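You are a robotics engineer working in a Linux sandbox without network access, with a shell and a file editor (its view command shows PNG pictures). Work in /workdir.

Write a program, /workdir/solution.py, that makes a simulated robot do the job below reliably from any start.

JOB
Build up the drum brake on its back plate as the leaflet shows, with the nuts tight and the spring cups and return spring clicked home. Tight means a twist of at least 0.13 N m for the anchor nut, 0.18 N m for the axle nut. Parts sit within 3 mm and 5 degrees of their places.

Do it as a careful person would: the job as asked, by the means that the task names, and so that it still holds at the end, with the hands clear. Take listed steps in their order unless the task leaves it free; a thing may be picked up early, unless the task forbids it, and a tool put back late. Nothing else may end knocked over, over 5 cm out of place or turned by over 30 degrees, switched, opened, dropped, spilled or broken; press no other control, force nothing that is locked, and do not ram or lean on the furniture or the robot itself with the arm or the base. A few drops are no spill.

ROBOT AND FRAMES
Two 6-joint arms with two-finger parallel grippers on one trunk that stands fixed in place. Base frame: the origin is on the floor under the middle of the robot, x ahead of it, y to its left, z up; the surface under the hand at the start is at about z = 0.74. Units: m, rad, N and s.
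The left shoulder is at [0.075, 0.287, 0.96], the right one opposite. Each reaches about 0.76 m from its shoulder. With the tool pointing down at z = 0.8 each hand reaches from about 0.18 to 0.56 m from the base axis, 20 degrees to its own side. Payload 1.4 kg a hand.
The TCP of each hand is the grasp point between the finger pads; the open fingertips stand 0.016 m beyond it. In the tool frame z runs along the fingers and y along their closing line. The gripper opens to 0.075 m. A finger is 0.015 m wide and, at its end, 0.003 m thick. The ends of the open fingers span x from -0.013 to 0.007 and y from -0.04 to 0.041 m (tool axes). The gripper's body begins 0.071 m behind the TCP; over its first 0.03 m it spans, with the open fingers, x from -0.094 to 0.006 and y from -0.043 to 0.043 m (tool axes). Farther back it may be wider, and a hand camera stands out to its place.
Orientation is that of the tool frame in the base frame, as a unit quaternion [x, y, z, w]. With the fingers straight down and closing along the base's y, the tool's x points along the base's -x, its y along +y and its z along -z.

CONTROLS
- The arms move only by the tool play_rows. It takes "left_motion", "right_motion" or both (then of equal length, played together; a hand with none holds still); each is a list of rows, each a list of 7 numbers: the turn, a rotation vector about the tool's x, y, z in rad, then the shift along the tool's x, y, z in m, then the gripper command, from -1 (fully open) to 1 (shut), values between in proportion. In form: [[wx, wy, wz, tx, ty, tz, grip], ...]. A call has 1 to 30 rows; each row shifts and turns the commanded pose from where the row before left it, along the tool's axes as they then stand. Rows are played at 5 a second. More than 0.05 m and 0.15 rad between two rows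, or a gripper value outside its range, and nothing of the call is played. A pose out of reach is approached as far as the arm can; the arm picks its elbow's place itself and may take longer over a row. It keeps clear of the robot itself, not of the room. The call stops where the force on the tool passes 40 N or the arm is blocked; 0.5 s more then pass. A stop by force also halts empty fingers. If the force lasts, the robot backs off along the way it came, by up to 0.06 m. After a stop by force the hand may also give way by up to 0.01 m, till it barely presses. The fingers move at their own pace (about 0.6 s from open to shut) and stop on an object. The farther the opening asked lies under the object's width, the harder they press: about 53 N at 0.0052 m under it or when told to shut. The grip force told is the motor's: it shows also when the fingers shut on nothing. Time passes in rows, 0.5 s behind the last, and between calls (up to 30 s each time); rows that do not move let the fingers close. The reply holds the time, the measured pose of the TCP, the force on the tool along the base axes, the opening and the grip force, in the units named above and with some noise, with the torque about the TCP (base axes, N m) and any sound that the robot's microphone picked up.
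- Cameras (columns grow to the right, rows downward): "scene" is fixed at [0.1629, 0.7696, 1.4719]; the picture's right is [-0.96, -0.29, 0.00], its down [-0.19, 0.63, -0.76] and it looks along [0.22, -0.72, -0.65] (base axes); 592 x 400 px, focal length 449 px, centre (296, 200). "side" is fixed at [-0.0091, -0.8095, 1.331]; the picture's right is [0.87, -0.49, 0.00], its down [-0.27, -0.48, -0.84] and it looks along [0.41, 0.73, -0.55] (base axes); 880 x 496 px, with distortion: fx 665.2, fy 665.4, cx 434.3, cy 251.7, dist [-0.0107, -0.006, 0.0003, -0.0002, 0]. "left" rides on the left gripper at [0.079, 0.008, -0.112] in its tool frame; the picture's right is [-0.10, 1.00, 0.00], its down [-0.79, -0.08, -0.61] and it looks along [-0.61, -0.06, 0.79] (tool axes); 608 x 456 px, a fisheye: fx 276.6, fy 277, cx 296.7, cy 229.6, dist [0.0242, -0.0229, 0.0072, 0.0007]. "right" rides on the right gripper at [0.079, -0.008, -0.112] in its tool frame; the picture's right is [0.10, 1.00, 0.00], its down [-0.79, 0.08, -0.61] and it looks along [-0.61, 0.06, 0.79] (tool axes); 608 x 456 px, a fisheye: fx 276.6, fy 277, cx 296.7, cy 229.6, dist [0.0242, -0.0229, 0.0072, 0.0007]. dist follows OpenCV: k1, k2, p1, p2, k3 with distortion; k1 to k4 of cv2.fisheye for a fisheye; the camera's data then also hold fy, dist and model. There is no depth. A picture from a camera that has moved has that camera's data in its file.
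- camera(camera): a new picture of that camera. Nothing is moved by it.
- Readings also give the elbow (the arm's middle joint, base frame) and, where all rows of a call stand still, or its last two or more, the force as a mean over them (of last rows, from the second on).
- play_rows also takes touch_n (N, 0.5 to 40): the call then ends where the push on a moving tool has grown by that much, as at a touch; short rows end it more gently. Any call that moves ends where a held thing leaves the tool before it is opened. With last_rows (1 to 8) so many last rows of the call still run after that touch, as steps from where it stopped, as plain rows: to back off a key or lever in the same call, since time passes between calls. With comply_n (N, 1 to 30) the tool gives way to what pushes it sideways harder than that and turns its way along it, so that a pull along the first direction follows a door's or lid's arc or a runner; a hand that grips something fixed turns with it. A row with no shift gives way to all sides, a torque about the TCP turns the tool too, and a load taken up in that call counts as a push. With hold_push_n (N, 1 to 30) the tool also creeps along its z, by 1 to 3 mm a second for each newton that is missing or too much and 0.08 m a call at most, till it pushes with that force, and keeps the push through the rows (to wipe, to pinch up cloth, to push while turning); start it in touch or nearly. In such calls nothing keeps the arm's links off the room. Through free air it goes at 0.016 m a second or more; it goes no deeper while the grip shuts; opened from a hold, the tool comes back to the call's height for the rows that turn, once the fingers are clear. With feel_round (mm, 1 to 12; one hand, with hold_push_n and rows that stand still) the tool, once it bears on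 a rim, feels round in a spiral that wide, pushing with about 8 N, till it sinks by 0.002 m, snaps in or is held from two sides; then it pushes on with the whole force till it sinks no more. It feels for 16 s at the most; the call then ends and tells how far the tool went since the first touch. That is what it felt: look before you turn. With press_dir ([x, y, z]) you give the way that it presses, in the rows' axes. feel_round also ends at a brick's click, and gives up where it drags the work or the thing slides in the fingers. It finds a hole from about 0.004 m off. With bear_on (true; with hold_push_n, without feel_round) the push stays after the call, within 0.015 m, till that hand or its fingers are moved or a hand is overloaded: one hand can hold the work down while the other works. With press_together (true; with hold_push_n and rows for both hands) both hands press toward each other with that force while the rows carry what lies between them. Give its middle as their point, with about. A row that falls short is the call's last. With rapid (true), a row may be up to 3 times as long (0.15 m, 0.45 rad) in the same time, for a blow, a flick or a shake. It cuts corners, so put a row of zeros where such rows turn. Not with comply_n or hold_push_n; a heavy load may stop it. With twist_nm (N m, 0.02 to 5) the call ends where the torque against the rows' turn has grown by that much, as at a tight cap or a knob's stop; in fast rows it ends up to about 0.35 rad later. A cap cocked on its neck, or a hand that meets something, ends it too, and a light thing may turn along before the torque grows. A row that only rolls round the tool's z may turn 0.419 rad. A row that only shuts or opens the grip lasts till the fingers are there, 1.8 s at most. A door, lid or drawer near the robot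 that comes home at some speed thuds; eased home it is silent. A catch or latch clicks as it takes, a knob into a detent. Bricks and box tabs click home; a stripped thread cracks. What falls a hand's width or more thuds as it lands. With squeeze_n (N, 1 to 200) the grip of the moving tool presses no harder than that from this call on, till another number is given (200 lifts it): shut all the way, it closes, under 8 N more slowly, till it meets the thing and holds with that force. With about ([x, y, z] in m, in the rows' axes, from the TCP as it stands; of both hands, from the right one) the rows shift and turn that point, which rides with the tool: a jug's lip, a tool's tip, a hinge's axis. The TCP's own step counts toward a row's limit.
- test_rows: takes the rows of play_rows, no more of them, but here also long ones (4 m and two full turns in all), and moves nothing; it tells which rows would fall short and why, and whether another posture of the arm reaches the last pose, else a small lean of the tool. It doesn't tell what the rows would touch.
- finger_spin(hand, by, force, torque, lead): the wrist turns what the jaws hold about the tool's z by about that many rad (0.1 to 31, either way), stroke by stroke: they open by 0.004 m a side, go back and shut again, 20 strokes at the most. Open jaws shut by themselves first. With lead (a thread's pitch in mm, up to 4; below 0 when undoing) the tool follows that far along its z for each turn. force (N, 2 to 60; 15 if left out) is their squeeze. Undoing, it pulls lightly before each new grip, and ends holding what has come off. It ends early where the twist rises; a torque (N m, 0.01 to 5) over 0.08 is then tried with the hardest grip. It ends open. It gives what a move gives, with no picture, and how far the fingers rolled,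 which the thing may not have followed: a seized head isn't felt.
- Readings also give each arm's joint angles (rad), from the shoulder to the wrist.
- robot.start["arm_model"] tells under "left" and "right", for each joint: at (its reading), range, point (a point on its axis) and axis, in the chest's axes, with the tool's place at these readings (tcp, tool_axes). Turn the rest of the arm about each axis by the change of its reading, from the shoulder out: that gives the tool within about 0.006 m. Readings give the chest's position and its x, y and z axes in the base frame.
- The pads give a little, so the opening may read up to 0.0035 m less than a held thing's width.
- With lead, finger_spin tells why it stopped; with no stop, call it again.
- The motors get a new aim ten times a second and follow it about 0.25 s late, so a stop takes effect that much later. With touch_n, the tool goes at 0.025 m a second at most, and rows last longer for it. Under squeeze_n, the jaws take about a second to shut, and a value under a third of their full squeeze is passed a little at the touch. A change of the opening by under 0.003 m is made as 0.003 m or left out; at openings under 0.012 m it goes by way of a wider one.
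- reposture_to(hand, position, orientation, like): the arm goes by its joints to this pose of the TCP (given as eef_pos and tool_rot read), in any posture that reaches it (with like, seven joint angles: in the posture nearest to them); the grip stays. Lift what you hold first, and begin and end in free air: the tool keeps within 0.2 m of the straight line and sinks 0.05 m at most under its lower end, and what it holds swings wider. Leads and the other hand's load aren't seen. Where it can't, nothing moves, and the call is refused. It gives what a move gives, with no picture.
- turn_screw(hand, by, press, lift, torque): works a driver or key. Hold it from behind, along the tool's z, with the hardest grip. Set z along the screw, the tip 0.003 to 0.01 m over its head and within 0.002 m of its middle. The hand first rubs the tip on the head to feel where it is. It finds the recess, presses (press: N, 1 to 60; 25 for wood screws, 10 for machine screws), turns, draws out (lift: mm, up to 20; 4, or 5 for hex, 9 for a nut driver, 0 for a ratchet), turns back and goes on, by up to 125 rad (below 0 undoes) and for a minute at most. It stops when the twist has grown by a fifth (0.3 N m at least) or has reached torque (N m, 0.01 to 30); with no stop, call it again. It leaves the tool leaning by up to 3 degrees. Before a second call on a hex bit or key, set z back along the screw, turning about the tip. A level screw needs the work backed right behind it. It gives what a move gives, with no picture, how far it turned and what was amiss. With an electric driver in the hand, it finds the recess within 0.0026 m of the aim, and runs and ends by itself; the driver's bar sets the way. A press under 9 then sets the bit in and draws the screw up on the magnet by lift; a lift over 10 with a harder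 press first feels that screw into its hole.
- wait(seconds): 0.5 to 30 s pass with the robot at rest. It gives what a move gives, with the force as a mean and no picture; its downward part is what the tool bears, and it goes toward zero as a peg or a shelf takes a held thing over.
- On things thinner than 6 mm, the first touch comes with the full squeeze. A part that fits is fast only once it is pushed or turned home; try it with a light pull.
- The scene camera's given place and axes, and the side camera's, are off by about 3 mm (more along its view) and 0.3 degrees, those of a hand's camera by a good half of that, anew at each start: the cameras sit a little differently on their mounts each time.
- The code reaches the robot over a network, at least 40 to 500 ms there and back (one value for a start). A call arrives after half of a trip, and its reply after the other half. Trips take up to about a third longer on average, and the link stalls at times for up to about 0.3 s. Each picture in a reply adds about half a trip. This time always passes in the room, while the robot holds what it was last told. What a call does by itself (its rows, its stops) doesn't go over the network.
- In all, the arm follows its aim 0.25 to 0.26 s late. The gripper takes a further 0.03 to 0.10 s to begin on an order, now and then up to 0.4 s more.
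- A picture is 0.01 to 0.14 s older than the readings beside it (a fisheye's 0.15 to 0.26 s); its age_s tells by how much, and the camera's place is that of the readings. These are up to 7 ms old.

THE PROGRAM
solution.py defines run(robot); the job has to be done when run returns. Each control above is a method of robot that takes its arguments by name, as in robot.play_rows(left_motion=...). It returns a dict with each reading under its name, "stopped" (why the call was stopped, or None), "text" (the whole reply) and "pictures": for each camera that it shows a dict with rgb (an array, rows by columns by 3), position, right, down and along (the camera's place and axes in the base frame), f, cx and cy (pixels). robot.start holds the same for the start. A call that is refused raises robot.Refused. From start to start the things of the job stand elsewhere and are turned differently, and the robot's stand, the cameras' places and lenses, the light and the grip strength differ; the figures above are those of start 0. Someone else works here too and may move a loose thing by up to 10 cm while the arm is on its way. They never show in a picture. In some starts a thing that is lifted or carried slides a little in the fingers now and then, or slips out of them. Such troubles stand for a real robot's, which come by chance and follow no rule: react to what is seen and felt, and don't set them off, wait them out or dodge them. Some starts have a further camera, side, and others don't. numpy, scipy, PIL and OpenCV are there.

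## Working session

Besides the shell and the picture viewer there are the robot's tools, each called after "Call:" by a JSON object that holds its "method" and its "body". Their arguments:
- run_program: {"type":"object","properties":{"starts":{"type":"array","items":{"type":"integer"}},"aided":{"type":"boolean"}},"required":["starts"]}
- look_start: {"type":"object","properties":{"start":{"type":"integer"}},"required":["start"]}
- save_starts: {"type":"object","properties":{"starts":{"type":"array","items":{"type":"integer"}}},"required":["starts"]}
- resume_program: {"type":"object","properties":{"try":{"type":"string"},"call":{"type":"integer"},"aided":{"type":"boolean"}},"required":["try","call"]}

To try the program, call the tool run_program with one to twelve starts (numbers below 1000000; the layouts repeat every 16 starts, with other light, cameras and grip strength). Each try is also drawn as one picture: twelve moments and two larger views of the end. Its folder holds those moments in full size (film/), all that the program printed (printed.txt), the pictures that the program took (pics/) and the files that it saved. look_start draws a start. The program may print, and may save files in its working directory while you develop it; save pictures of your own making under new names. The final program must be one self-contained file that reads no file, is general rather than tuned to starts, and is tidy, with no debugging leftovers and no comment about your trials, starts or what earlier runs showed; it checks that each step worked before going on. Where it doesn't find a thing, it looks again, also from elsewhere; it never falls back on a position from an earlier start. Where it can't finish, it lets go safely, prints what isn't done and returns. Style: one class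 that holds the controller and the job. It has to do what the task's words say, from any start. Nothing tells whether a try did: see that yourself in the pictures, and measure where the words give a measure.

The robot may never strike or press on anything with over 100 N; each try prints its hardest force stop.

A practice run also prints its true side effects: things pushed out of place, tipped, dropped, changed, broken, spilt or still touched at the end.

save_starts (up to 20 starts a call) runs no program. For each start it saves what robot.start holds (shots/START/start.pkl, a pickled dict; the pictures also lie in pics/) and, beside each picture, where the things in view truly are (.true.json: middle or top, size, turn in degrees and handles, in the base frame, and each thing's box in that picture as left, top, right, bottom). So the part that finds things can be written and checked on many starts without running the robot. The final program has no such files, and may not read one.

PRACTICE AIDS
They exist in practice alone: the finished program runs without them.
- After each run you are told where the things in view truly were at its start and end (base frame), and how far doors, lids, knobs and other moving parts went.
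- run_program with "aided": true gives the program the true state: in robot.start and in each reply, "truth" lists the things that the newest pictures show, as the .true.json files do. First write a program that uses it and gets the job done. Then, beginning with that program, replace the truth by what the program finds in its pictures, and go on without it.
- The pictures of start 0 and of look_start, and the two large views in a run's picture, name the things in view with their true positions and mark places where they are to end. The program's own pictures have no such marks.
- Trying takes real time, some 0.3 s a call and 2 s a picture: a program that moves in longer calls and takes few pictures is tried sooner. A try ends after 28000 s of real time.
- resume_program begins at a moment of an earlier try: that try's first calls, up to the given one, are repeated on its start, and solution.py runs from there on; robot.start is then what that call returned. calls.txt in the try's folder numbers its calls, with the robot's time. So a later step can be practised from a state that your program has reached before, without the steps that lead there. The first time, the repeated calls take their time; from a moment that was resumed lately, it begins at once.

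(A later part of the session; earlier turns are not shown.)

```bash
cd /workdir && cat src/80_handle.py
```

```text
    # ------------------------------------------------------------------ taking and leaving parts

    def line(self, hand, pose, step=4 * MM):
        """Rows of true joint angles along a straight way from where the tool is to a pose."""
        start = self.tool_pose(hand)
        turn = self.twist(self.inverse(start) @ pose)[3:]
        count = int(max(np.linalg.norm((pose - start)[:3, 3]) / step, np.linalg.norm(turn) / 0.06)) + 1
        shares = np.linspace(0, 1, count + 1)[1:, None]
        return self.solve(hand, self.frames(start[:3, 3] + shares * (pose - start)[:3, 3],
                                            start[:3, :3] @ Rotation.from_rotvec(shares * turn).as_matrix()))

    def rise(self, hand, height):
        """Lifts the hand straight up, at first slowly."""
        rows = self.spaced(hand, self.raised(hand, self.tool_pose(hand), height), 0.08)
        self.glide((hand, np.vstack([rows[:4], rows[4::3], rows[-1:]])))

    def shut(self, hand, width, squeeze=200):
        """Closes the fingers gently on something of that width; tells whether they hold it."""
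        if hand.opening > width + 8 * MM:
            self.set_opening(hand, width + 4 * MM)
        self.set_opening(hand, 0, squeeze_n=squeeze)
        self.note("shut", hand.name, width / MM, hand.width / MM, self.reply[hand.name + "_finger_force"])  #dev
        return -4 * MM < hand.width - width < 2 * MM

    def resight(self, hand, part):
        """Corrects a loose part's pose by a picture from just above; tells whether it still lies there."""
        view, fit = self.look(hand), self.body(part.kind, part.pose.copy())
        self.snap(fit, view, 0.009)
        yaw = 0.05 if KINDS[part.kind].order or abs(part.pose[2, 2]) < 0.9 else 0
        self.refine(fit, [view], 2 * MM, 1.3 * MM, 0.005, yaw, (2, 1.2, 0.8), self.obstacles(part))
        self.note("resight", part.kind, fit.score, (fit.pose - part.pose)[:3, 3] / MM)  #dev
        there = fit.score + self.colour_match(fit, view) > 0.13 and np.linalg.norm(self.middle(fit) - self.middle(part)) < 9 * MM
        part.pose = fit.pose if there else part.pose
        return there

    def take(self, part, pick):
        """Looks at a part once more, grips it and lifts it; tells whether the hand has it."""
        hand, part.seen = pick.hand, False
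        self.spent.append(pick.pose)
        self.park(self.other(hand))
        self.tag = "take " + part.kind  #dev
        self.open_to(hand, pick.opening)
        self.travel(hand, self.frame(UP * 0.026) @ pick.pose)
        if not self.resight(hand, part):
            return False
        pose = part.pose @ self.inverse(pick.grip)
        self.settle(hand, pose, 2 * MM, self.led(hand, self.line(hand, pose)))
        if self.shut(hand, pick.width):
            self.loose = [other for other in self.loose if other is not part]
            hand.held, hand.hold, hand.grip = part, hand.width, pick.grip.copy()
            hand.grip[[0, 2], 3] = (self.inverse(self.tool_pose(hand)) @ part.pose)[[0, 2], 3]
            hand.grasp = hand.grip
        else:
            self.set_opening(hand, pick.opening)
        self.rise(hand, 0.04)
        return self.holding(hand)

    def holding(self, hand):
        """Whether the hand still has its part; one that is gone is listed where it may have fallen."""
        if hand.held and hand.width < hand.hold - 3.5 * MM:
            self.note("LOST", hand.held.kind, hand.width / MM)  #dev
            self.list_loose(self.grounded(self.body(hand.held.kind, self.tool_pose(hand) @ hand.grip)))
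            hand.held = None
        return hand.held is not None

    def list_loose(self, part):
        part.seen, part.odds = False, {part.kind: 1.0}
        self.loose.append(part)

    def sight_held(self, hand, view):
        """Fits the held part's place in the fingers to a view; it may have slid or swung between the pads."""
        tool, others = view.pose @ self.inverse(hand.mount), self.obstacles()[:1]
        pivot, fits = tool @ self.frame(PAD), []
        spread = np.array([2 * MM, 0.5 * MM, 2 * MM, 0.7 * DEG, 1.5 * DEG, 0.7 * DEG])
        for swing in (None, 0, -7, 7, -15, 15):
            body = self.body(hand.held.kind, pivot @ self.frame(turn=Y * (swing or 0) * DEG) @ self.frame(-PAD) @ hand.grasp)
            if swing is not None:
                self.snap(body, view, 0.008, tool[:3, [0, 2]].T * [[0.8], [1]])
            found = self.fit([body], [view], pivot, spread, (4, 3, 2, 1.2, 0.8), others)
            fits.append((found.score - (0 if swing is None else 0.05 + 0.003 * abs(swing)), found, self.inverse(tool) @ body.pose))
        merit, found, start = max(fits, key=lambda entry: entry[0])
        self.note("held", hand.held.kind, np.array([f[0] for f in fits]), np.r_[found.state[:3] / MM, found.state[3:] / DEG])  #dev
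        if merit > 0.15:
            hand.grasp, hand.grip = start, self.inverse(tool) @ found.move @ tool @ start

    def locate(self, hand):
        """Takes a picture and makes the arm's model agree with the plate in it; follows the plate if it has slid."""
        view = self.look(hand)
        held = [self.body(hand.held.kind, self.tool_pose(hand) @ hand.grip)] if hand.held else []
        sighting = self.sight_plate(view, 6, held) or self.sight_plate(view, 40, held, least=0.25)
        if sighting:
            self.repose(view)
            x, y, _, _, _, yaw = self.twist(self.inverse(self.plate.pose) @ view.pose @ self.inverse(sighting.camera))
            self.note("located", sighting.score, np.array([x / MM, y / MM, yaw / DEG]))  #dev
            if np.hypot(x, y) > 6 * MM or abs(yaw) > 1.8 * DEG:
                self.note("PLATE MOVED")  #dev
                move = self.plate.pose @ self.frame((x, y, 0), UP * yaw) @ self.inverse(self.plate.pose)
                for body in (self.plate, self.site, *self.mounted):
                    body.pose = move @ body.pose
            view.pose = self.plate.pose @ sighting.camera
            hand.local = hand.local + self.solve(hand, view.pose @ self.inverse(hand.mount)) - self.true_joints(hand)
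        return view

    def let_go(self, hand):
        """Opens the fingers as wide as there is room for, and draws the hand up."""
        joints, others = self.true_joints(hand)[None], self.obstacles()
        rooms = {}
        for spare in np.array([16, 12, 8, 5]) * MM:
            room, fingers = self.gaps(hand, joints + self.solve(hand, self.frame(UP * 2 * MM) @ self.tool_pose(hand)) - joints[0],
                                      hand.width + spare, others, limit=0.003, alone=True)
            rooms[spare] = room[0, fingers].min() + 0.1 * spare
        self.set_opening(hand, hand.width + max(rooms, key=rooms.get))
        hand.held = None
        self.rise(hand, 0.045)

    def set_down(self, hand, pose):
        """Stands the held part on what is under a pose and lists it as loose again."""
        kind = hand.held.kind
        place = Record(kind=kind, pose=pose, foot=self.shapes[kind].centre)
        self.tag = "set down " + kind  #dev
        self.travel(hand, self.over(hand, place, UP * 0.015))
        if self.holding(hand):
            self.sight_held(hand, self.look(hand))
            self.settle(hand, self.over(hand, place, UP * 5 * MM))
            self.work(hand, [self.pushing(hand, place, UP * z * MM, push=-UP * (z < 0)) for z in (4, 3, 2, 1, 0, -1, -1.5, -1.5, -1.5)])
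            self.relax(hand)
        if self.holding(hand):
            self.let_go(hand)
            part = self.body(kind, pose)
            self.list_loose(self.settled(part, self.resting(kind, pose[:3, :3])[0]))

    def put_aside(self, hand):
        """Sets down what the hand holds: where there is room, or else where it was taken."""
        part = hand.held
        pick = Record(hand=hand, pose=self.frame(turn=DOWN), grip=hand.grip, width=hand.width, strain=0)
        self.set_down(hand, next((seat for _, seat, _ in self.set_downs(part, [pick], self.site)), part.pose))

    # ------------------------------------------------------------------ fitting parts by feel

    def over(self, hand, place, shift, turn=(0, 0, 0)):
        """The tool's pose with the held part shifted from its place, and turned about its foot."""
        foot = self.carry(place.pose, place.foot)
        return self.frame(foot + shift, turn) @ self.frame(-foot) @ place.pose @ self.inverse(hand.grip)

    def offset(self, hand, place):
        """How far the held part's foot is from its place."""
        return self.carry(self.tool_pose(hand) @ hand.grip, place.foot) - self.carry(place.pose, place.foot)

    def pushing(self, hand, place, shift, turn=(0, 0, 0), push=(0, 0, 0)):
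        """The command at which the part, shifted and turned from its place, pushes with a force at its foot."""
        joints = self.aim_for(hand, self.solve(hand, self.over(hand, place, shift, turn)))
        return joints + self.strain_for(hand, joints, self.carry(hand.grip, place.foot), np.asarray(push, float))

    def work(self, hand, rows, dither=1.15, **options):
        """Plays commands in touch with the work, with a dither that keeps the joints from sticking."""
        return self.play((hand, self.shaken(np.array(rows), dither, dither)), **options)

    def relax(self, hand):
        """Takes the push off the hand, where it is."""
        self.play((hand, np.linspace(hand.command, hand.joints, 4)[1:]))

    def line_up(self, hand, place):
        """Brings the held part just over its place, by sight; tells whether the hand still has it."""
        self.travel(hand, self.over(hand, place, UP * (place.levels[0] + 0.012)))
        for last in (False, True):
            if self.holding(hand):
                self.sight_held(hand, self.locate(hand))
                self.note("offset", (self.offset(hand, place) - UP * place.levels[0]) / MM)  #dev
                if not last:
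                    self.settle(hand, self.over(hand, place, UP * (place.levels[0] + 6 * MM)))
        return self.holding(hand)

    def sweeps(self, hand, place, level):
        """The ways in which there is room and reach to sweep the leaning part onto its place, the best first."""
        if not place.lean:
            return []
        ahead = self.over(hand, place, UP * level)[:3, 0] * [-1, -1, 0] * np.sign(place.lean)
        ahead /= np.linalg.norm(ahead)
        ways = place.ways or [ahead, -ahead, np.cross(UP, ahead), np.cross(ahead, UP)]
        poses = [self.over(hand, place, UP * level - way * 4 * MM, np.cross(way, UP) * place.lean) for way in ways]
        strains = self.strain(hand, np.array(poses), hand.width, self.obstacles()) + 0.15 * np.arange(len(ways))
        return [ways[index] for index in np.argsort(strains)[:np.isfinite(strains).sum()]]

    def peck(self, hand, place, mouth):
        """Sets the part straight down on a pin's top or a hole's mouth, whose chamfer may lead it in."""
        self.settle(hand, self.over(hand, place, mouth + UP * 4 * MM), 1.6 * MM)
        self.work(hand, [self.pushing(hand, place, mouth + UP * z * MM) for z in range(3, -5, -1)]
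                  + [self.pushing(hand, place, mouth - UP * 4 * MM, push=-UP * force) for force in (1, 2, 3, 3, 3, 3, 3, 3)], 1.3)
        self.note("pecked", (self.offset(hand, place) - mouth) / MM)  #dev

    def thread(self, hand, place, mouth, way):
        """Leans the part, sweeps it along a way over a pin's top or a hole's mouth until it catches, and rights it."""
        turn, start = np.cross(way, UP) * place.lean, mouth - way * 4 * MM
        self.settle(hand, self.over(hand, place, start + UP * 5 * MM, turn), 3 * MM)
        self.work(hand, [self.pushing(hand, place, start + UP * z * MM, turn) for z in (4, 3, 2, 1, 0, -1, -2, -2)]
                  + [self.pushing(hand, place, start - UP * 2 * MM, turn, -UP * 3)] * 4, 1.3)
        self.note("touched", (self.offset(hand, place) - mouth) / MM, way)  #dev
        shares = np.minimum(np.linspace(0, 1.3, 14), 1)
        self.work(hand, [self.pushing(hand, place, start + (mouth - start) * share - UP * 3 * MM, turn, way * 3 * share - UP * 4)
                         for share in shares]
                  + [self.pushing(hand, place, mouth - UP * (3 + 3 * share) * MM, turn * (1 - share), way * (3 - 3 * share ** 3) - UP * 4)
                     for share in shares], 1.1)
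        self.note("swept", (self.offset(hand, place) - mouth) / MM)  #dev

    def lower(self, hand, place, height):
        """Lets the part down along its pin to a height over its place."""
        here = self.offset(hand, place)
        heights = np.r_[np.arange(here[2], height, -2.5 * MM)[1:], np.full(5, height)]
        self.work(hand, [self.pushing(hand, place, np.r_[here[:2], z], push=-UP * 2) for z in heights], 1.3)
        self.note("lowered", self.offset(hand, place) / MM, height / MM)  #dev

    def wiggle(self, hand, place, push):
        """Pushes the part to all four sides; gives the middle of where it went and how far apart that was."""
        here, ends = self.offset(hand, place), []
        ahead = self.tool_pose(hand)[:3, 1] * [1, 1, 0]
        for way in (np.cross(ahead, UP), np.cross(UP, ahead), ahead, -ahead):
            self.work(hand, [self.pushing(hand, place, here, push=way * 2.5 * share - UP * push) for share in (0.3, 0.7, 1, 1, 1, 1)], 1.0)
            ends.append(self.offset(hand, place))
        centre, apart = np.mean(ends, axis=0), max(np.linalg.norm((ends[0] - ends[1])[:2]), np.linalg.norm((ends[2] - ends[3])[:2]))
        self.work(hand, [self.pushing(hand, place, centre, push=-UP * push)] * 4)
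        self.note("wiggled", centre / MM, apart / MM, *(np.array(ends) - centre) / MM)  #dev
        return centre, apart

    def stir(self, hand, place, height, push=4):
        """Presses the part down while it is moved round and twisted a little, so that it drops into its seat."""
        here = np.r_[self.offset(hand, place)[:2], height]
        steps = np.arange(56)
        size = np.minimum(np.minimum(steps + 1, steps[::-1]) / 8, 1)
        self.work(hand, [self.pushing(hand, place, here, UP * 3.5 * DEG * share * np.sin(step * 0.27),
                                      np.array([np.cos(step * 0.65), np.sin(step * 0.65), 0]) * 2.5 * share - UP * push)
                         for step, share in zip(steps, size)], 1.0)
        self.note("stirred", self.offset(hand, place) / MM)  #dev

    def draw_up(self, hand, place, height):
        """Draws the part back up along its pin."""
        here = self.offset(hand, place)
        self.work(hand, [self.pushing(hand, place, np.r_[here[:2], z]) for z in np.r_[np.arange(here[2], height, 2.5 * MM), height]], 1.3)

    def caught(self, hand, place, level, floor):
        """Lets the part down from a level and feels whether a pin guides it; a clip is then pressed home."""
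        if place.kind in CLIPS:
            here = self.offset(hand, place)
            return self.snapped or here[2] < level - MM and np.linalg.norm(here[:2]) < 6 * MM and self.click_home(hand, place)
        probe = max(floor, level - 12 * MM)
        self.lower(hand, place, probe)
        here = self.offset(hand, place)
        if not self.holding(hand) or here[2] > max(probe + 3.5 * MM, (probe + level) / 2) or np.linalg.norm(here[:2]) > 11 * MM:
            return False
        centre, apart = self.wiggle(hand, place, 1.5)
        return apart < 8 * MM + place.play and np.linalg.norm(centre[:2]) < 9 * MM

    def engage(self, hand, place, level, floor):
        """Gets the part onto a pin or step that it meets at a level, and down to a floor; tells whether it is on."""
        ways = self.sweeps(hand, place, level)
        for attempt, (ahead, aside, leaning) in enumerate(TRIES):
            across = self.tool_pose(hand)[:3, 1] * [1, 1, 0]
            slip = (np.cross(across, UP) * ahead + across * aside) * (level == place.levels[0])
            if leaning and ways:
                self.thread(hand, place, UP * level + slip * 4 * MM, ways[attempt % len(ways)])
            else:
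                self.peck(hand, place, UP * level + slip * 2.2 * MM)
            if self.holding(hand) and self.caught(hand, place, level, floor):
                if floor < level - 12 * MM:
                    self.lower(hand, place, floor)
                return self.holding(hand)
            if self.holding(hand):
                self.draw_up(hand, place, level + 8 * MM)
            if not self.holding(hand):
                return False
            self.sight_held(hand, self.locate(hand))
        return False

    def put_on(self, hand, place):
        """Puts the held part onto its place, short of letting go; tells whether it is on."""
        self.tag = "mount " + place.kind  #dev
        self.snapped = False
        self.sight_held(hand, self.look(hand))
        _, seat, drop = self.best_mount(hand, hand.grip, hand.width, place, self.obstacles())
        if seat is None:
            _, seat, drop = self.best_mount(hand, hand.grasp, hand.width, place, self.obstacles())
        if seat is None:
            return False
        if seat[2, 2] < 0:
            flip = self.likenesses(place.kind)[len(self.likenesses(place.kind)) // 2]
            seat, hand.grip, hand.grasp = seat @ flip, hand.grip @ flip, hand.grasp @ flip
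        place.pose = seat
        floors = [level + 6 * MM for level in place.levels[1:]] + [drop]
        return self.line_up(hand, place) and all(self.engage(hand, place, *stage) for stage in zip(place.levels, floors))
```

```bash
cd /workdir && cat src/85_fasten.py src/90_job.py src/99_run.py; cat exp/full.py
```

```text
    # ------------------------------------------------------------------ nuts and clips

    def spanner(self, nut, headings, tilt, rise=0.0):
        """The tool poses that pinch a nut near its top."""
        turns = self.tool_turn(np.asarray(headings), tilt)
        return self.frames(nut.pose[:3, 3] + UP * (nut.shape.high[2] - 2.5 * MM + rise) - turns @ PAD, turns)

    def best_swing(self, place):
        """The hand, tilt and range of heading, whole flats wide, with which a nut is turned most easily."""
        nut, bodies, options = self.body(place.kind, place.pose), self.obstacles(), []
        opening = PINCHES[place.kind][0][2] * MM + SPANNER_PLAY
        for hand in self.hands:
            headings = np.arctan2(*(place.pose[:3, 3] - hand.shoulder)[1::-1]) + np.arange(-120, 121, 5) * DEG
            for tilt in TILTS[TILTS > -10 * DEG]:
                strains = np.max([self.strain(hand, self.spanner(nut, headings, tilt, rise), opening, bodies)
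                                  for rise in (6 * MM, place.levels[0] + 0.012)], axis=0)
                for flats in (1, 2, 3):
                    worst = np.lib.stride_tricks.sliding_window_view(strains, 12 * flats + 1).max(1)
                    options.append(Record(hand=hand, tilt=tilt, end=headings[worst.argmin()], span=flats * 60 * DEG,
                                          opening=opening, cost=worst.min() + 1.5 / flats))
        return min((option for option in options if np.isfinite(option.cost)), key=lambda option: option.cost, default=None)

    def sight_nut(self, hand, nut, place):
        """Finds how far down its thread a nut has come and how its flats stand; tells whether it is seen."""
        view, fits = self.locate(hand), []
        height, yaw = nut.pose[2, 3], self.heading(nut.pose)
        for rise, turn in ((0, 0), (0, 20), (0, -20), (3, 0), (-3, 0), (6, 0)):
            fit = self.body(nut.kind, self.frame((*place.pose[:2, 3], height + rise * MM), UP * (yaw + turn * DEG)))
            self.refine(fit, [view], 0.4 * MM, 2 * MM, 0, 0.1, (2, 1.2, 0.8), self.obstacles())
            fits.append((fit.score - 0.03 * bool(rise or turn), fit))
        merit, fit = max(fits, key=lambda entry: entry[0])
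        self.note("nut", np.array([f[0] for f in fits]), (fit.pose - place.pose)[:3, 3] / MM, (height - place.pose[2, 3]) / MM, (self.heading(fit.pose) - yaw) / DEG)  #dev
        if merit > 0.15:
            height, yaw = fit.pose[2, 3], self.heading(fit.pose)
        nut.pose = self.frame((*place.pose[:2, 3], height), UP * yaw)
        return merit > 0.15

    def swing_back(self, swing, nut):
        """Takes the open fingers round a nut to the far end of their swing, square to its flats."""
        hand, top = swing.hand, swing.end + swing.span + 8 * DEG
        now, start = swing.end + self.swing_left(swing), top - (top - self.heading(nut.pose) + np.pi / 2) % (60 * DEG)
        poses = self.spanner(nut, np.linspace(now, start, int(abs(start - now) / (7 * DEG)) + 2), swing.tilt)
        self.settle(hand, poses[-1], 3 * MM, self.led(hand, self.solve(hand, poses)))

    def swing_left(self, swing):
        """How far the hand can still turn before its swing ends."""
        return (self.heading(self.tool_pose(swing.hand)) - swing.end + np.pi / 2) % (2 * np.pi) - np.pi / 2

    def stroke(self, swing, nut, pace):
        """Turns a lightly gripped nut on, by a pace per row, until the swing ends or the twist rises; tells if it rose."""
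        hand, left = swing.hand, self.swing_left(swing)
        headings = swing.end + np.r_[np.linspace(left, 0, int(abs(left) / pace) + 2)[1:], 0]
        joints = self.solve(hand, self.spanner(nut, headings, swing.tilt))
        rows = self.led(hand, joints) + [self.strain_for(hand, row, PAD, -UP * 2) for row in joints]
        ran = self.play((hand, rows), twist_nm=0.15, squeeze_n=SPANNER_SQUEEZE)
        self.note("stroke", pace / DEG, left / DEG, self.swing_left(swing) / DEG, hand.width / MM, (self.carry(self.tool_pose(hand), PAD) - nut.pose[:3, 3]) / MM, np.array(self.reply[hand.name + "_wrist_torque"]), np.array(self.reply[hand.name + "_contact_force"]))  #dev
        return not ran or self.swing_left(swing) > 2.5 * DEG

    def turn_on(self, swing, nut, place):
        """Grips a nut and turns it through one swing, slowly near its seat; tells whether it has come tight."""
        hand, left, tight = swing.hand, self.swing_left(swing), False
        far = nut.pose[2, 3] - place.pose[2, 3] - THREAD_PITCH * left / (2 * np.pi) > 1.5 * MM
        self.set_opening(hand, 0, squeeze_n=SPANNER_SQUEEZE)
        for _ in range(5):
            if not self.stroke(swing, nut, (7 if far else 2.5) * DEG):
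                break
            tight = self.stands_firm(hand, place.kind)
            if tight or self.swing_left(swing) < 10 * DEG:
                break
        sunk = THREAD_PITCH * (left - self.swing_left(swing)) / (2 * np.pi)
        nut.pose = self.frame(nut.pose[:3, 3] - UP * sunk, UP * (self.heading(self.tool_pose(hand)) + np.pi / 2))
        self.relax(hand)
        self.set_opening(hand, swing.opening, squeeze_n=200)
        return tight

    def stands_firm(self, hand, kind):
        """Twists a gripped nut with its proof torque, a few times over; tells whether it has stopped giving way."""
        torque = PROOF_TORQUE[kind]
        for _ in range(4):
            before, joints = self.tool_pose(hand), hand.joints
            self.work(hand, [joints + self.strain_for(hand, joints, PAD, -UP, -torque * share) for share in (0.4, 0.7, 1, 1, 1, 1, 1, 1)],
                      1.0, squeeze_n=200)
            turned = -self.twist(self.tool_pose(hand) @ self.inverse(before))[5]
            self.note("proof", turned / DEG, hand.width / MM, np.array(self.reply[hand.name + "_wrist_torque"]))  #dev
            if turned < 0.4 * DEG:
                return hand.width > PINCHES[kind][0][2] * MM - 3 * MM
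        return False

    def screw(self, nut, place):
        """Runs a nut that sits on its pin down the thread, swing by swing; tells whether it is tight on its seat."""
        swing = self.best_swing(place)
        if swing is None:
            return False
        hand, jams, done = swing.hand, 0, False
        self.note("swing", hand.name, swing.tilt / DEG, swing.end / DEG, swing.span / DEG, swing.cost)  #dev
        self.park(self.other(hand))
        self.open_to(hand, swing.opening)
        self.travel(hand, self.spanner(nut, swing.end + swing.span, swing.tilt, 0.014))
        for count in range(int(24 * np.pi / swing.span)):
            if count % round(np.pi / swing.span) == 0:
                self.sight_nut(hand, nut, place)
                self.tr(self.middle(nut))  #dev
            self.swing_back(swing, nut)
            if self.turn_on(swing, nut, place):
                self.sight_nut(hand, nut, place)
                self.tr(self.middle(nut))  #dev
                done, jams = nut.pose[2, 3] - place.pose[2, 3] < 2 * MM, jams + 1
                if done or jams > 3:
                    break
        self.rise(hand, 0.045)
        return done

    def click_home(self, hand, place):
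        """Presses the held clip down ever harder until it is heard to snap, and eases off; tells whether it has snapped."""
        here = self.offset(hand, place) * [1, 1, 0]
        for force in range(7, 28, 4):
            ran = self.work(hand, [self.pushing(hand, place, here, push=-UP * (force - 4 + 4 * share)) for share in (0.3, 0.6, 1, 1, 1, 1)], 0.8)
            now = self.offset(hand, place)
            self.note("press", force, ran, now / MM, np.array(self.reply[hand.name + "_contact_force"]))  #dev
            if self.snapped or not ran or not self.holding(hand) or force > 10 and now[2] > place.levels[0] - 2.5 * MM:
                break
        if ran and hand.held:
            self.work(hand, [self.pushing(hand, place, now, push=-UP * push) for push in np.r_[np.linspace(force, 2, 6)[1:], 2, 2, 2]], 0.8)
        return self.snapped

    # ------------------------------------------------------------------ the job

    def place(self, kind, spot, levels, drops, lean=10, play=0, on=None, yaw=0, foot=(0, 0, 0), ways=()):
        """Where a part belongs, on the plate or on another part; lengths in mm, angles in degrees.

        It meets its pins at the levels over that place, and is let go between the two drops. Its foot is swept on
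        with the lean, along any way or one of those given, and then has that much more play than a close fit."""
        base = next((part for part in self.mounted if part.kind == on), self.plate)
        return Record(kind=kind, pose=base.pose @ self.frame(np.multiply(spot, MM), (0, 0, yaw * DEG)), levels=np.multiply(levels, MM),
                      drops=np.arange(drops[0], drops[1] + 1, 2) * MM, lean=lean * DEG, play=play * MM, foot=np.multiply(foot, MM),
                      ways=list(ways))

    def places(self):
        """The places of the parts, in the leaflet's order."""
        shoes = dict(zip(SIDES, ("left shoe", "right shoe")))
        anchor, steady, roller = ({side: np.multiply(pin, (1, side)) for side in SIDES} for pin in (ANCHOR_PIN, STEADY_PIN, ROLLER_PIN))
        yield from (self.place("anchor bush", (*anchor[side], 0), [36], (0, 16)) for side in SIDES)
        yield self.place("cam bush", (*CAM_HOLE, -12.6), [12.6], (0, 6), -8)
        yield from (self.place(shoes[side], (0, 0, 0), [25], (0, 0), 9, 2, foot=(*steady[side], 15), ways=[-side * Y]) for side in SIDES)
        yield self.place("camshaft", (*CAM_HOLE, -15.5), [24], (0, 12), -9, 2, yaw=90)
        yield from (self.place("roller", (*roller[side], 19), [12.5], (0, 8), 10, 4, shoes[side]) for side in SIDES)
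        yield self.place("link", (ANCHOR_PIN[0], 0, 19), [17], (0, 10), 10, 1, ways=[X, -X])
        yield from (self.place("anchor nut", (*anchor[side], 24), [12], (7, 7)) for side in SIDES)
        yield from (self.place("steady spring", (*steady[side], 19), [21], (0, 10), 6, 5) for side in SIDES)
        yield from (self.place("cup", (*steady[side], 33.5), [6.5], (0, 0), 0) for side in SIDES)
        yield self.place("return spring", (SPRING_POST[0], 0, 19 + RING_WIRE - RING_RISE), [9.5], (0, 0), 8, 4, ways=[X, -X])
        yield self.place("hub", (0, 0, 26), [70, 48], (0, 4), 6, 5)
        yield self.place("washer", (0, 0, 78), [18], (0, 8), 10, 1)
        yield self.place("axle nut", (0, 0, 82.2), [13.8], (8, 8))

    def sight_placed(self, views, place):
        """The part as views show it at its place, or caught higher up on its pin."""
        tilt = 0.02 if place.kind in ("left shoe", "right shoe", "link", "return spring") else 0.005
        yaw, fits = 0.06 if KINDS[place.kind].order else 0, []
        for rise in np.arange(0, place.levels[0] + 1e-6, 4 * MM):
            fit = self.body(place.kind, self.frame(UP * rise) @ place.pose)
            self.refine(fit, views, 0.8 * MM + place.play / 4, 1.5 * MM, tilt, yaw, (3, 2, 1.2, 0.8), self.obstacles())
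            fits.append((fit.score - 0.06 * (rise > 0 and "nut" not in place.kind), fit))
        part = max(fits, key=lambda entry: entry[0])[1]
        gap = self.twist(self.inverse(place.pose) @ part.pose)
        self.note("check", part.kind, np.array([f[0] for f in fits]), gap[:3] / MM, gap[3:] / DEG)  #dev
        return part

    def sits(self, part, place):
        """Whether a part is seen in its place; a nut, whether it is on its pin."""
        gap = self.twist(self.inverse(place.pose) @ part.pose)
        highest = place.levels[0] if "nut" in place.kind else 3 * MM
        turned = np.linalg.norm(gap[3:] * [1, 1, KINDS[place.kind].order in (1, 2)])
        return part.score > 0.12 and np.linalg.norm(gap[:2]) < 3 * MM + place.play / 2 and -3 * MM < gap[2] < highest and turned < 3.5 * DEG

    def check(self, hand, place):
        """Looks at a place, in doubt from two more sides; gives the part as it is seen there."""
        self.tag = "check " + place.kind  #dev
        views = [self.locate(hand)]
        part = self.sight_placed(views, place)
        if not self.sits(part, place):
            self.open_to(hand, 0.0)
            for side in SIDES:
                if self.approach(hand, self.body(place.kind, place.pose), side):
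                    views.append(self.locate(hand))
            part = self.sight_placed(views, place)
        self.tr(self.middle(self.body(place.kind, place.pose)))  #dev
        return part

    def bring(self, place):
        """Gets the part for a place into a hand, in a grip from which it can be mounted; gives that hand."""
        shunned = []
        for _ in range(10):
            part = self.fetch(place, shunned)
            if part is None:
                return None
            pick, stage = self.best_plan(part, place)
            self.note("plan", part.kind, pick and (pick.hand.name, round(float(pick.strain), 2), round(self.tilt(pick.pose) / DEG)), stage is not None)  #dev
            doubts = [other for other in self.loose if not other.seen and np.linalg.norm(self.middle(other) - self.middle(part)) < 0.1]
            if pick is None and doubts:
                self.inspect(min(doubts, key=lambda other: other.score))
            elif pick is None:
                shunned.append(part)
            elif self.take(part, pick):
                if stage is None:
                    return pick.hand
                self.set_down(pick.hand, stage)
        return None

    def bed_in(self, hand, place):
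        """Stirs a shoe that is on its pins until its eye has dropped over the bush; eases the push off any part but a clip."""
        for _ in range(3 if "shoe" in place.kind else 0):
            if self.holding(hand):
                self.stir(hand, place, 0.0)
            if not self.holding(hand) or self.offset(hand, place)[2] < 2.5 * MM:
                break
        if place.kind not in CLIPS:
            self.relax(hand)

    def mount(self, place):
        """Gets a part onto its place and fastens it, anew where that fails; tells whether it sits there."""
        self.site, self.spent = place, []
        for _ in range(5):
            hand = self.bring(place)
            if hand is None:
                return False
            on = self.put_on(hand, place)
            self.note("PUT", on)  #dev
            if on:
                self.bed_in(hand, place)
            elif self.holding(hand):
                self.put_aside(hand)
                continue
            left = self.body(place.kind, place.pose) if self.holding(hand) else self.loose.pop()
            self.let_go(hand)
            if np.linalg.norm((self.middle(left) - self.carry(place.pose, left.shape.centre))[:2]) < 0.03:
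                part = self.check(hand, place)
                if self.sits(part, place) and (self.snapped or place.kind not in CLIPS):
                    done = "nut" not in place.kind or self.screw(part, place)
                    self.mounted.append(part if "shoe" in place.kind or "nut" in place.kind else self.body(place.kind, place.pose))
                    return done
                left = part if part.score > 0.2 else left
            self.note("NOT SEATED")  #dev
            self.list_loose(left)
            left.seen = left.score > 0.2
        return False

    def build(self):
        """Mounts the parts in their order, as far as that succeeds."""
        views = self.get_bearings()
        self.find_boards(views, self.edge_maps(views))
        self.take_stock(views)
        del views
        for place in self.places():
            if not self.mount(place):
                return
            self.done += 1

    def clear_hands(self):
        """Sets down whatever is still held, and takes both hands away from the work."""
        for hand in self.hands:
            if self.holding(hand):
                self.put_aside(hand)
        for hand in sorted(self.hands, key=lambda hand: self.tool_pose(hand)[2, 3]):
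            self.park(hand)

    def work_through(self):
        """Does the job, leaves the hands clear and says what isn't done."""
        for stage in (self.build, self.clear_hands):
            try:
                stage()
            except self.robot.Refused as refusal:
                print("A move was refused:", refusal)
                self.take_reply(self.reply, self.hands)
        undone = [place.kind for place in self.places()][self.done:]
        print("Not done: " + ", ".join(undone) if undone else "The brake is built up.")


def run(robot):
    BrakeBuilder(robot).work_through()
def audit(s):
    T=s.things() or []
    for i,p in enumerate(s.places()):
        s.note('FINAL',i,p.kind); s.tr(s.middle(s.body(p.kind,p.pose)),.012)
def job(s,first=0):
    for i,p in enumerate(s.places()):
        if i<first: continue
        s.note('=====',i,p.kind); t=s.reply['time_s']; ok=s.mount(p); s.note('RESULT',i,p.kind,ok,s.reply['time_s']-t); s.checkpoint(); s.dump()
        if not ok: print('failed',i,p.kind)
        if not ok and i in (0,1,3,4,16): break
        if s.reply['time_s']>5000: print('too long'); break
    s.clear_hands()
    for h in s.hands:
        if s.approach(h,s.body('hub',s.plate.pose),1): s.locate(h); audit(s); s.park(h); break
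def experiment(s):
    s.tag='survey'; V=s.get_bearings(); s.find_boards(V,s.edge_maps(V)); s.take_stock(V); V=None; s.checkpoint()
    job(s)
```

```bash
cd /workdir && cat tools/build.py; ls tools tmp exp | head -150; cat tools/runs.py tools/sec.sh tools/ed.py
```

```text
import sys,re; sys.path.insert(0,'/workdir/tools')
from dev import source
s=source()
if len(sys.argv)>1: s+=open('/workdir/tools/harness.py').read()+open(sys.argv[1]).read()
else: s=''.join(l for l in s.splitlines(True) if not l.rstrip().endswith('#dev'))
compile(s,'solution.py','exec'); open('/workdir/solution.py','w').write(s); print(len(s.splitlines()),'lines')
exp:
full.py
ident.py
ins.py
ins2.py
peck.py
probe.py
seq1.py
seq2.py
stiff.py
survey.py
survey2.py

tmp:
a.txt
b.txt
bear_32.pkl
bear_33.pkl
bear_34.pkl
bear_35.pkl
bear_36.pkl
bear_37.pkl
bear_39.pkl
bear_40.pkl
bear_41.pkl
bear_44.pkl
bear_45.pkl
bear_46.pkl
boards.pkl
c1.py
c10.py
c11.py
c2.py
c3.py
c4.py
c5.py
c6.py
c7.py
c7_0.pkl
c7_1.pkl
c8.py
c9.pkl
c9.py
cases.pkl
dry.out
dry2.out
e1.py
e2.py
e3.py
e4.py
fake
found12.pkl
found13.pkl
found2.pkl
found4.pkl
found7.pkl
found9.pkl
g1.py
g2.py
g3.py
g4.py
g5.py
g6.py
guard.npz
handview.py
k1.pkl
k1.py
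kin.pkl
leaf.py
m.png
m1.png
m2.png
mem.txt
n1.py
n2.py
o1.txt
o2.txt
p1.py
p2.py
p3.py
pf0.pkl
pf1.pkl
pf16.pkl
pf3.pkl
pipe
ps.txt
r1.py
r2.py
s1.py
shift.pkl
sol_mod.py
springs.pkl
src_bak1
src_bak2
stock2.pkl
t1.py
t10.py
t11.py
t12.py
t13.py
t14.py
t15.py
t16.py
t17.py
t18.py
t19.py
t2.py
t20.py
t21.py
t22.py
t23.py
t24.py
t25.py
t3.py
t30.py
t31.py
t32.py
t33.py
t34.py
t35.py
t4.py
t40.py
t41.py
t5.py
t50.py
t51.py
t52.py
t53.py
t54.py
t55.py
t56.py
t57.py
t58.py
t59.py
t6.py
t60.py
t61.py
t62.py
t63.py
t64.py
t65.py
t7.py
t70.py
t71.py
t8.py
t9.py

tools:
ba0.py
ba1.py
import sys; sys.path.insert(0,'/workdir/tools')
from dev import *
M=load(); R=M.Record; MM=1e-3; DEG=np.pi/180
class Stub:
    def __init__(s): s.start=pickle.load(open('/workdir/shots/0/start.pkl','rb'))
class Job(M.BrakeBuilder):
    def note(s,*a):
        if s.verbose: print(*[np.round(x,3) if isinstance(x,(float,np.ndarray,np.floating)) else x for x in a])
    def keep(s,v): pass
    verbose=False
_sh=None
def loadrun(run,repose=True,only=None,tail=False):
    global _sh
    if _sh is not None: Job.make_shapes=lambda s:_sh
    J=Job(Stub()); _sh=J.shapes; st=pickle.load(open(run+'/state.pkl','rb')); J.plate.pose=J.surroundings.pose=st['plate']; J.plate_guess=st['plate'][:3,3].copy(); H={h.name:h for h in J.hands}
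    for n,h in H.items():
        h.model,h.mount=st['hands'][n]
        if len(h.model)>18: J.set_model(h,np.r_[h.model,np.zeros(23-len(h.model))])
    J.sightings=[R(**{**x,'hand':H[x['hand']]}) for x in st['sightings']]
    V=[]; T={}; J.boards=[J.body(*b) for b in st.get('boards',[])]
    F=sorted([f for f in glob.glob(run+'/pics/*.png') if f.endswith(('left.png','right.png')) and not os.path.basename(f).startswith('000')],key=lambda f:int(os.path.basename(f).split('_')[0]))
    for k,f in zip(st['kept'],F[len(F)-len(st['kept']):] if tail else F):
        assert k['hand'] in f; f=[f]
        if only and not only(k): continue
        v=J.make_view(pic(f[0])); v.__dict__.update(k); v.hand=H[k['hand']]; v.lit=v.free.copy(); J.mask_gripper(v); v.f=f[0]
        if repose: J.repose(v)
        V.append(v); t=k['truth']
        for t in (t['things'] if isinstance(t,dict) else t or []): T[t['name'],tuple(t['centre'])]=t
    return J,V,list(T.values())
def zoom(J,v,c,half,px=300,gamma=0.8):
    # perspective crop looking at point c, up = world z
    d=c-v.pose[:3,3]; d/=np.linalg.norm(d); r=np.cross(d,[0,0,1]); r/=np.linalg.norm(r); u=np.cross(d,r); a=np.linspace(-half,half,px); A,B=np.meshgrid(a,a)
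    im=J.sample(v.rgb,J.project(v,c+A[...,None]*r+B[...,None]*u),cv2.INTER_CUBIC)[:,:,::-1]
    return (255*(im/255.)**gamma).astype(np.uint8)
def ortho(J,v,pose,x0,x1,y0,y1,z=0,ppm=4,grid=10,gamma=0.8):
    # top view in the frame 'pose' (mm); x up, y left
    xs=np.arange(x1,x0,-1/ppm); ys=np.arange(y1,y0,-1/ppm); Y,X=np.meshgrid(ys,xs)
    im=J.sample(v.rgb,J.project(v,J.carry(pose,np.stack([X,Y,0*X+z],-1)*MM)),cv2.INTER_CUBIC)[:,:,::-1]
    im=(255*(im/255.)**gamma).astype(np.uint8).copy()
    if grid:
        for x in range(int(np.ceil(x0/grid))*grid,int(x1)+1,grid):
            for y in range(int(np.ceil(y0/grid))*grid,int(y1)+1,grid):
                cv2.circle(im,(int(round((y1-y)*ppm)),int(round((x1-x)*ppm))),2 if x%50==0 and y%50==0 else 1,(0,255,255),-1)
            if x%(2*grid)==0: cv2.putText(im,str(x),(0,int((x1-x)*ppm)+4),0,.4,(0,0,255),1)
        for y in range(int(np.ceil(y0/grid))*grid,int(y1)+1,grid):
            if y%(2*grid)==0: cv2.putText(im,str(y),(int((y1-y)*ppm)-10,10),0,.4,(0,0,255),1)
    return im
def withfound(s,only=lambda k:k['tag']=='survey'):
    J,V,T=loadrun('runs/009_start%d'%s,only=only); f=pickle.load(open('tmp/found%d.pkl'%s,'rb'))
    J.boards=[J.body(*b) for b in f['boards']]; J.loose=[J.body(*b[:2]) for b in f['B'][:5]]
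    for h,m in zip(J.hands,f['models']): h.model=m
    for v in V: J.repose(v)
    for v,p in zip([v for v in V if v.tag=='survey'],f['poses']): v.pose=p
    return J,V,T
sec () 
{ 
    sed -n "/===== $2 /,/RESULT $2 /p" runs/020_start$1/log.txt | grep -v -E " (settle|sight|route|large|CHECKPOINT|board|calibrated) " | cut -d' ' -f1,4- | cut -c1-${W:-190}
}
def sub(f,a,b):
    f='/workdir/'+f; s=open(f).read(); assert s.count(a)>=1,(f,a); open(f,'w').write(s.replace(a,b))
def method(f,name,text):
    # replace a whole method (with decorator) by text
    import re
    f='/workdir/'+f; s=open(f).read(); m=re.search(r'(    @staticmethod\n)?    def %s\(.*?\n(?=\n    (?:def |@|# ---)|\n*\Z)'%name,s,re.S); assert m,name
    t=text.strip('\n'); open(f,'w').write(s[:m.start()]+t+'\n'+s[m.end():] if t else s[:m.start()]+s[m.end()+1:])
```

```bash
cd /workdir && cat tools/dev*.py 2>/dev/null | head -120; ls runs 2>/dev/null | tail -30; ls; df -h . | tail -1
```

```text
import sys,glob,os,pickle,json
sys.path.insert(0,'/workdir/tools')
import numpy as np, cv2
from montage import montage
np.set_printoptions(precision=3,suppress=True,linewidth=200)
def source():
    fs=sorted(glob.glob('/workdir/src/[0-9]*.py')); return ''.join(open(f).read() for f in fs)
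def load():
    import types; p='/tmp/sol_mod_%d.py'%os.getpid(); open(p,'w').write(source()); m=types.ModuleType('sol_mod'); sys.modules['sol_mod']=m
    exec(compile(source(),p,'exec'),m.__dict__); return m
def pic(path):
    c=json.load(open(path.replace('.png','.json'))); c['rgb']=cv2.imread(path)[:,:,::-1].copy(); return c
def overlay(J,view,bodies,others=(),s=3,crop=None,gamma=0.8,size=None):
    e=J.visible_edges(view,bodies,others)
    if crop is None:
        if len(e.pixels)==0: crop=(0,0,608,300)
        elif size: c=((e.pixels.min(0)+e.pixels.max(0))/2).astype(int); crop=(max(0,c[0]-size//2),max(0,c[1]-size//2),max(0,c[0]-size//2)+size,max(0,c[1]-size//2)+size)
        else: a=np.maximum(e.pixels.min(0)-10,0).astype(int); b=(e.pixels.max(0)+10).astype(int); crop=(*a,*b)
    im=view.rgb[crop[1]:crop[3],crop[0]:crop[2],::-1]; im=(255*(im/255.)**gamma).astype(np.uint8)
    im=cv2.resize(im,None,fx=s,fy=s,interpolation=cv2.INTER_CUBIC)
    if len(e.pixels):
        sup=J.edge_support(view,e)[0]
        for p,k in zip(e.pixels,sup):
            q=((p-crop[:2]+0.5)*s-0.5); cv2.circle(im,tuple(np.round(q*16).astype(int)),12,(0,255,0) if k>0.4 else (0,0,255),-1,cv2.LINE_AA,4)
    return im
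018_start57
018_start58
018_start59
018_start61
018_start62
018_start63
019_start48
019_start49
019_start51
019_start52
019_start53
019_start54
019_start57
019_start58
019_start59
019_start61
019_start62
019_start63
020_start64
020_start65
020_start66
020_start67
020_start68
020_start69
020_start70
020_start71
020_start72
020_start73
020_start77
020_start78
exp
pics
runs
shots
solution.py
src
start0
tmp
tools
/dev/vda        252G  5.6G   76G   7% /
```

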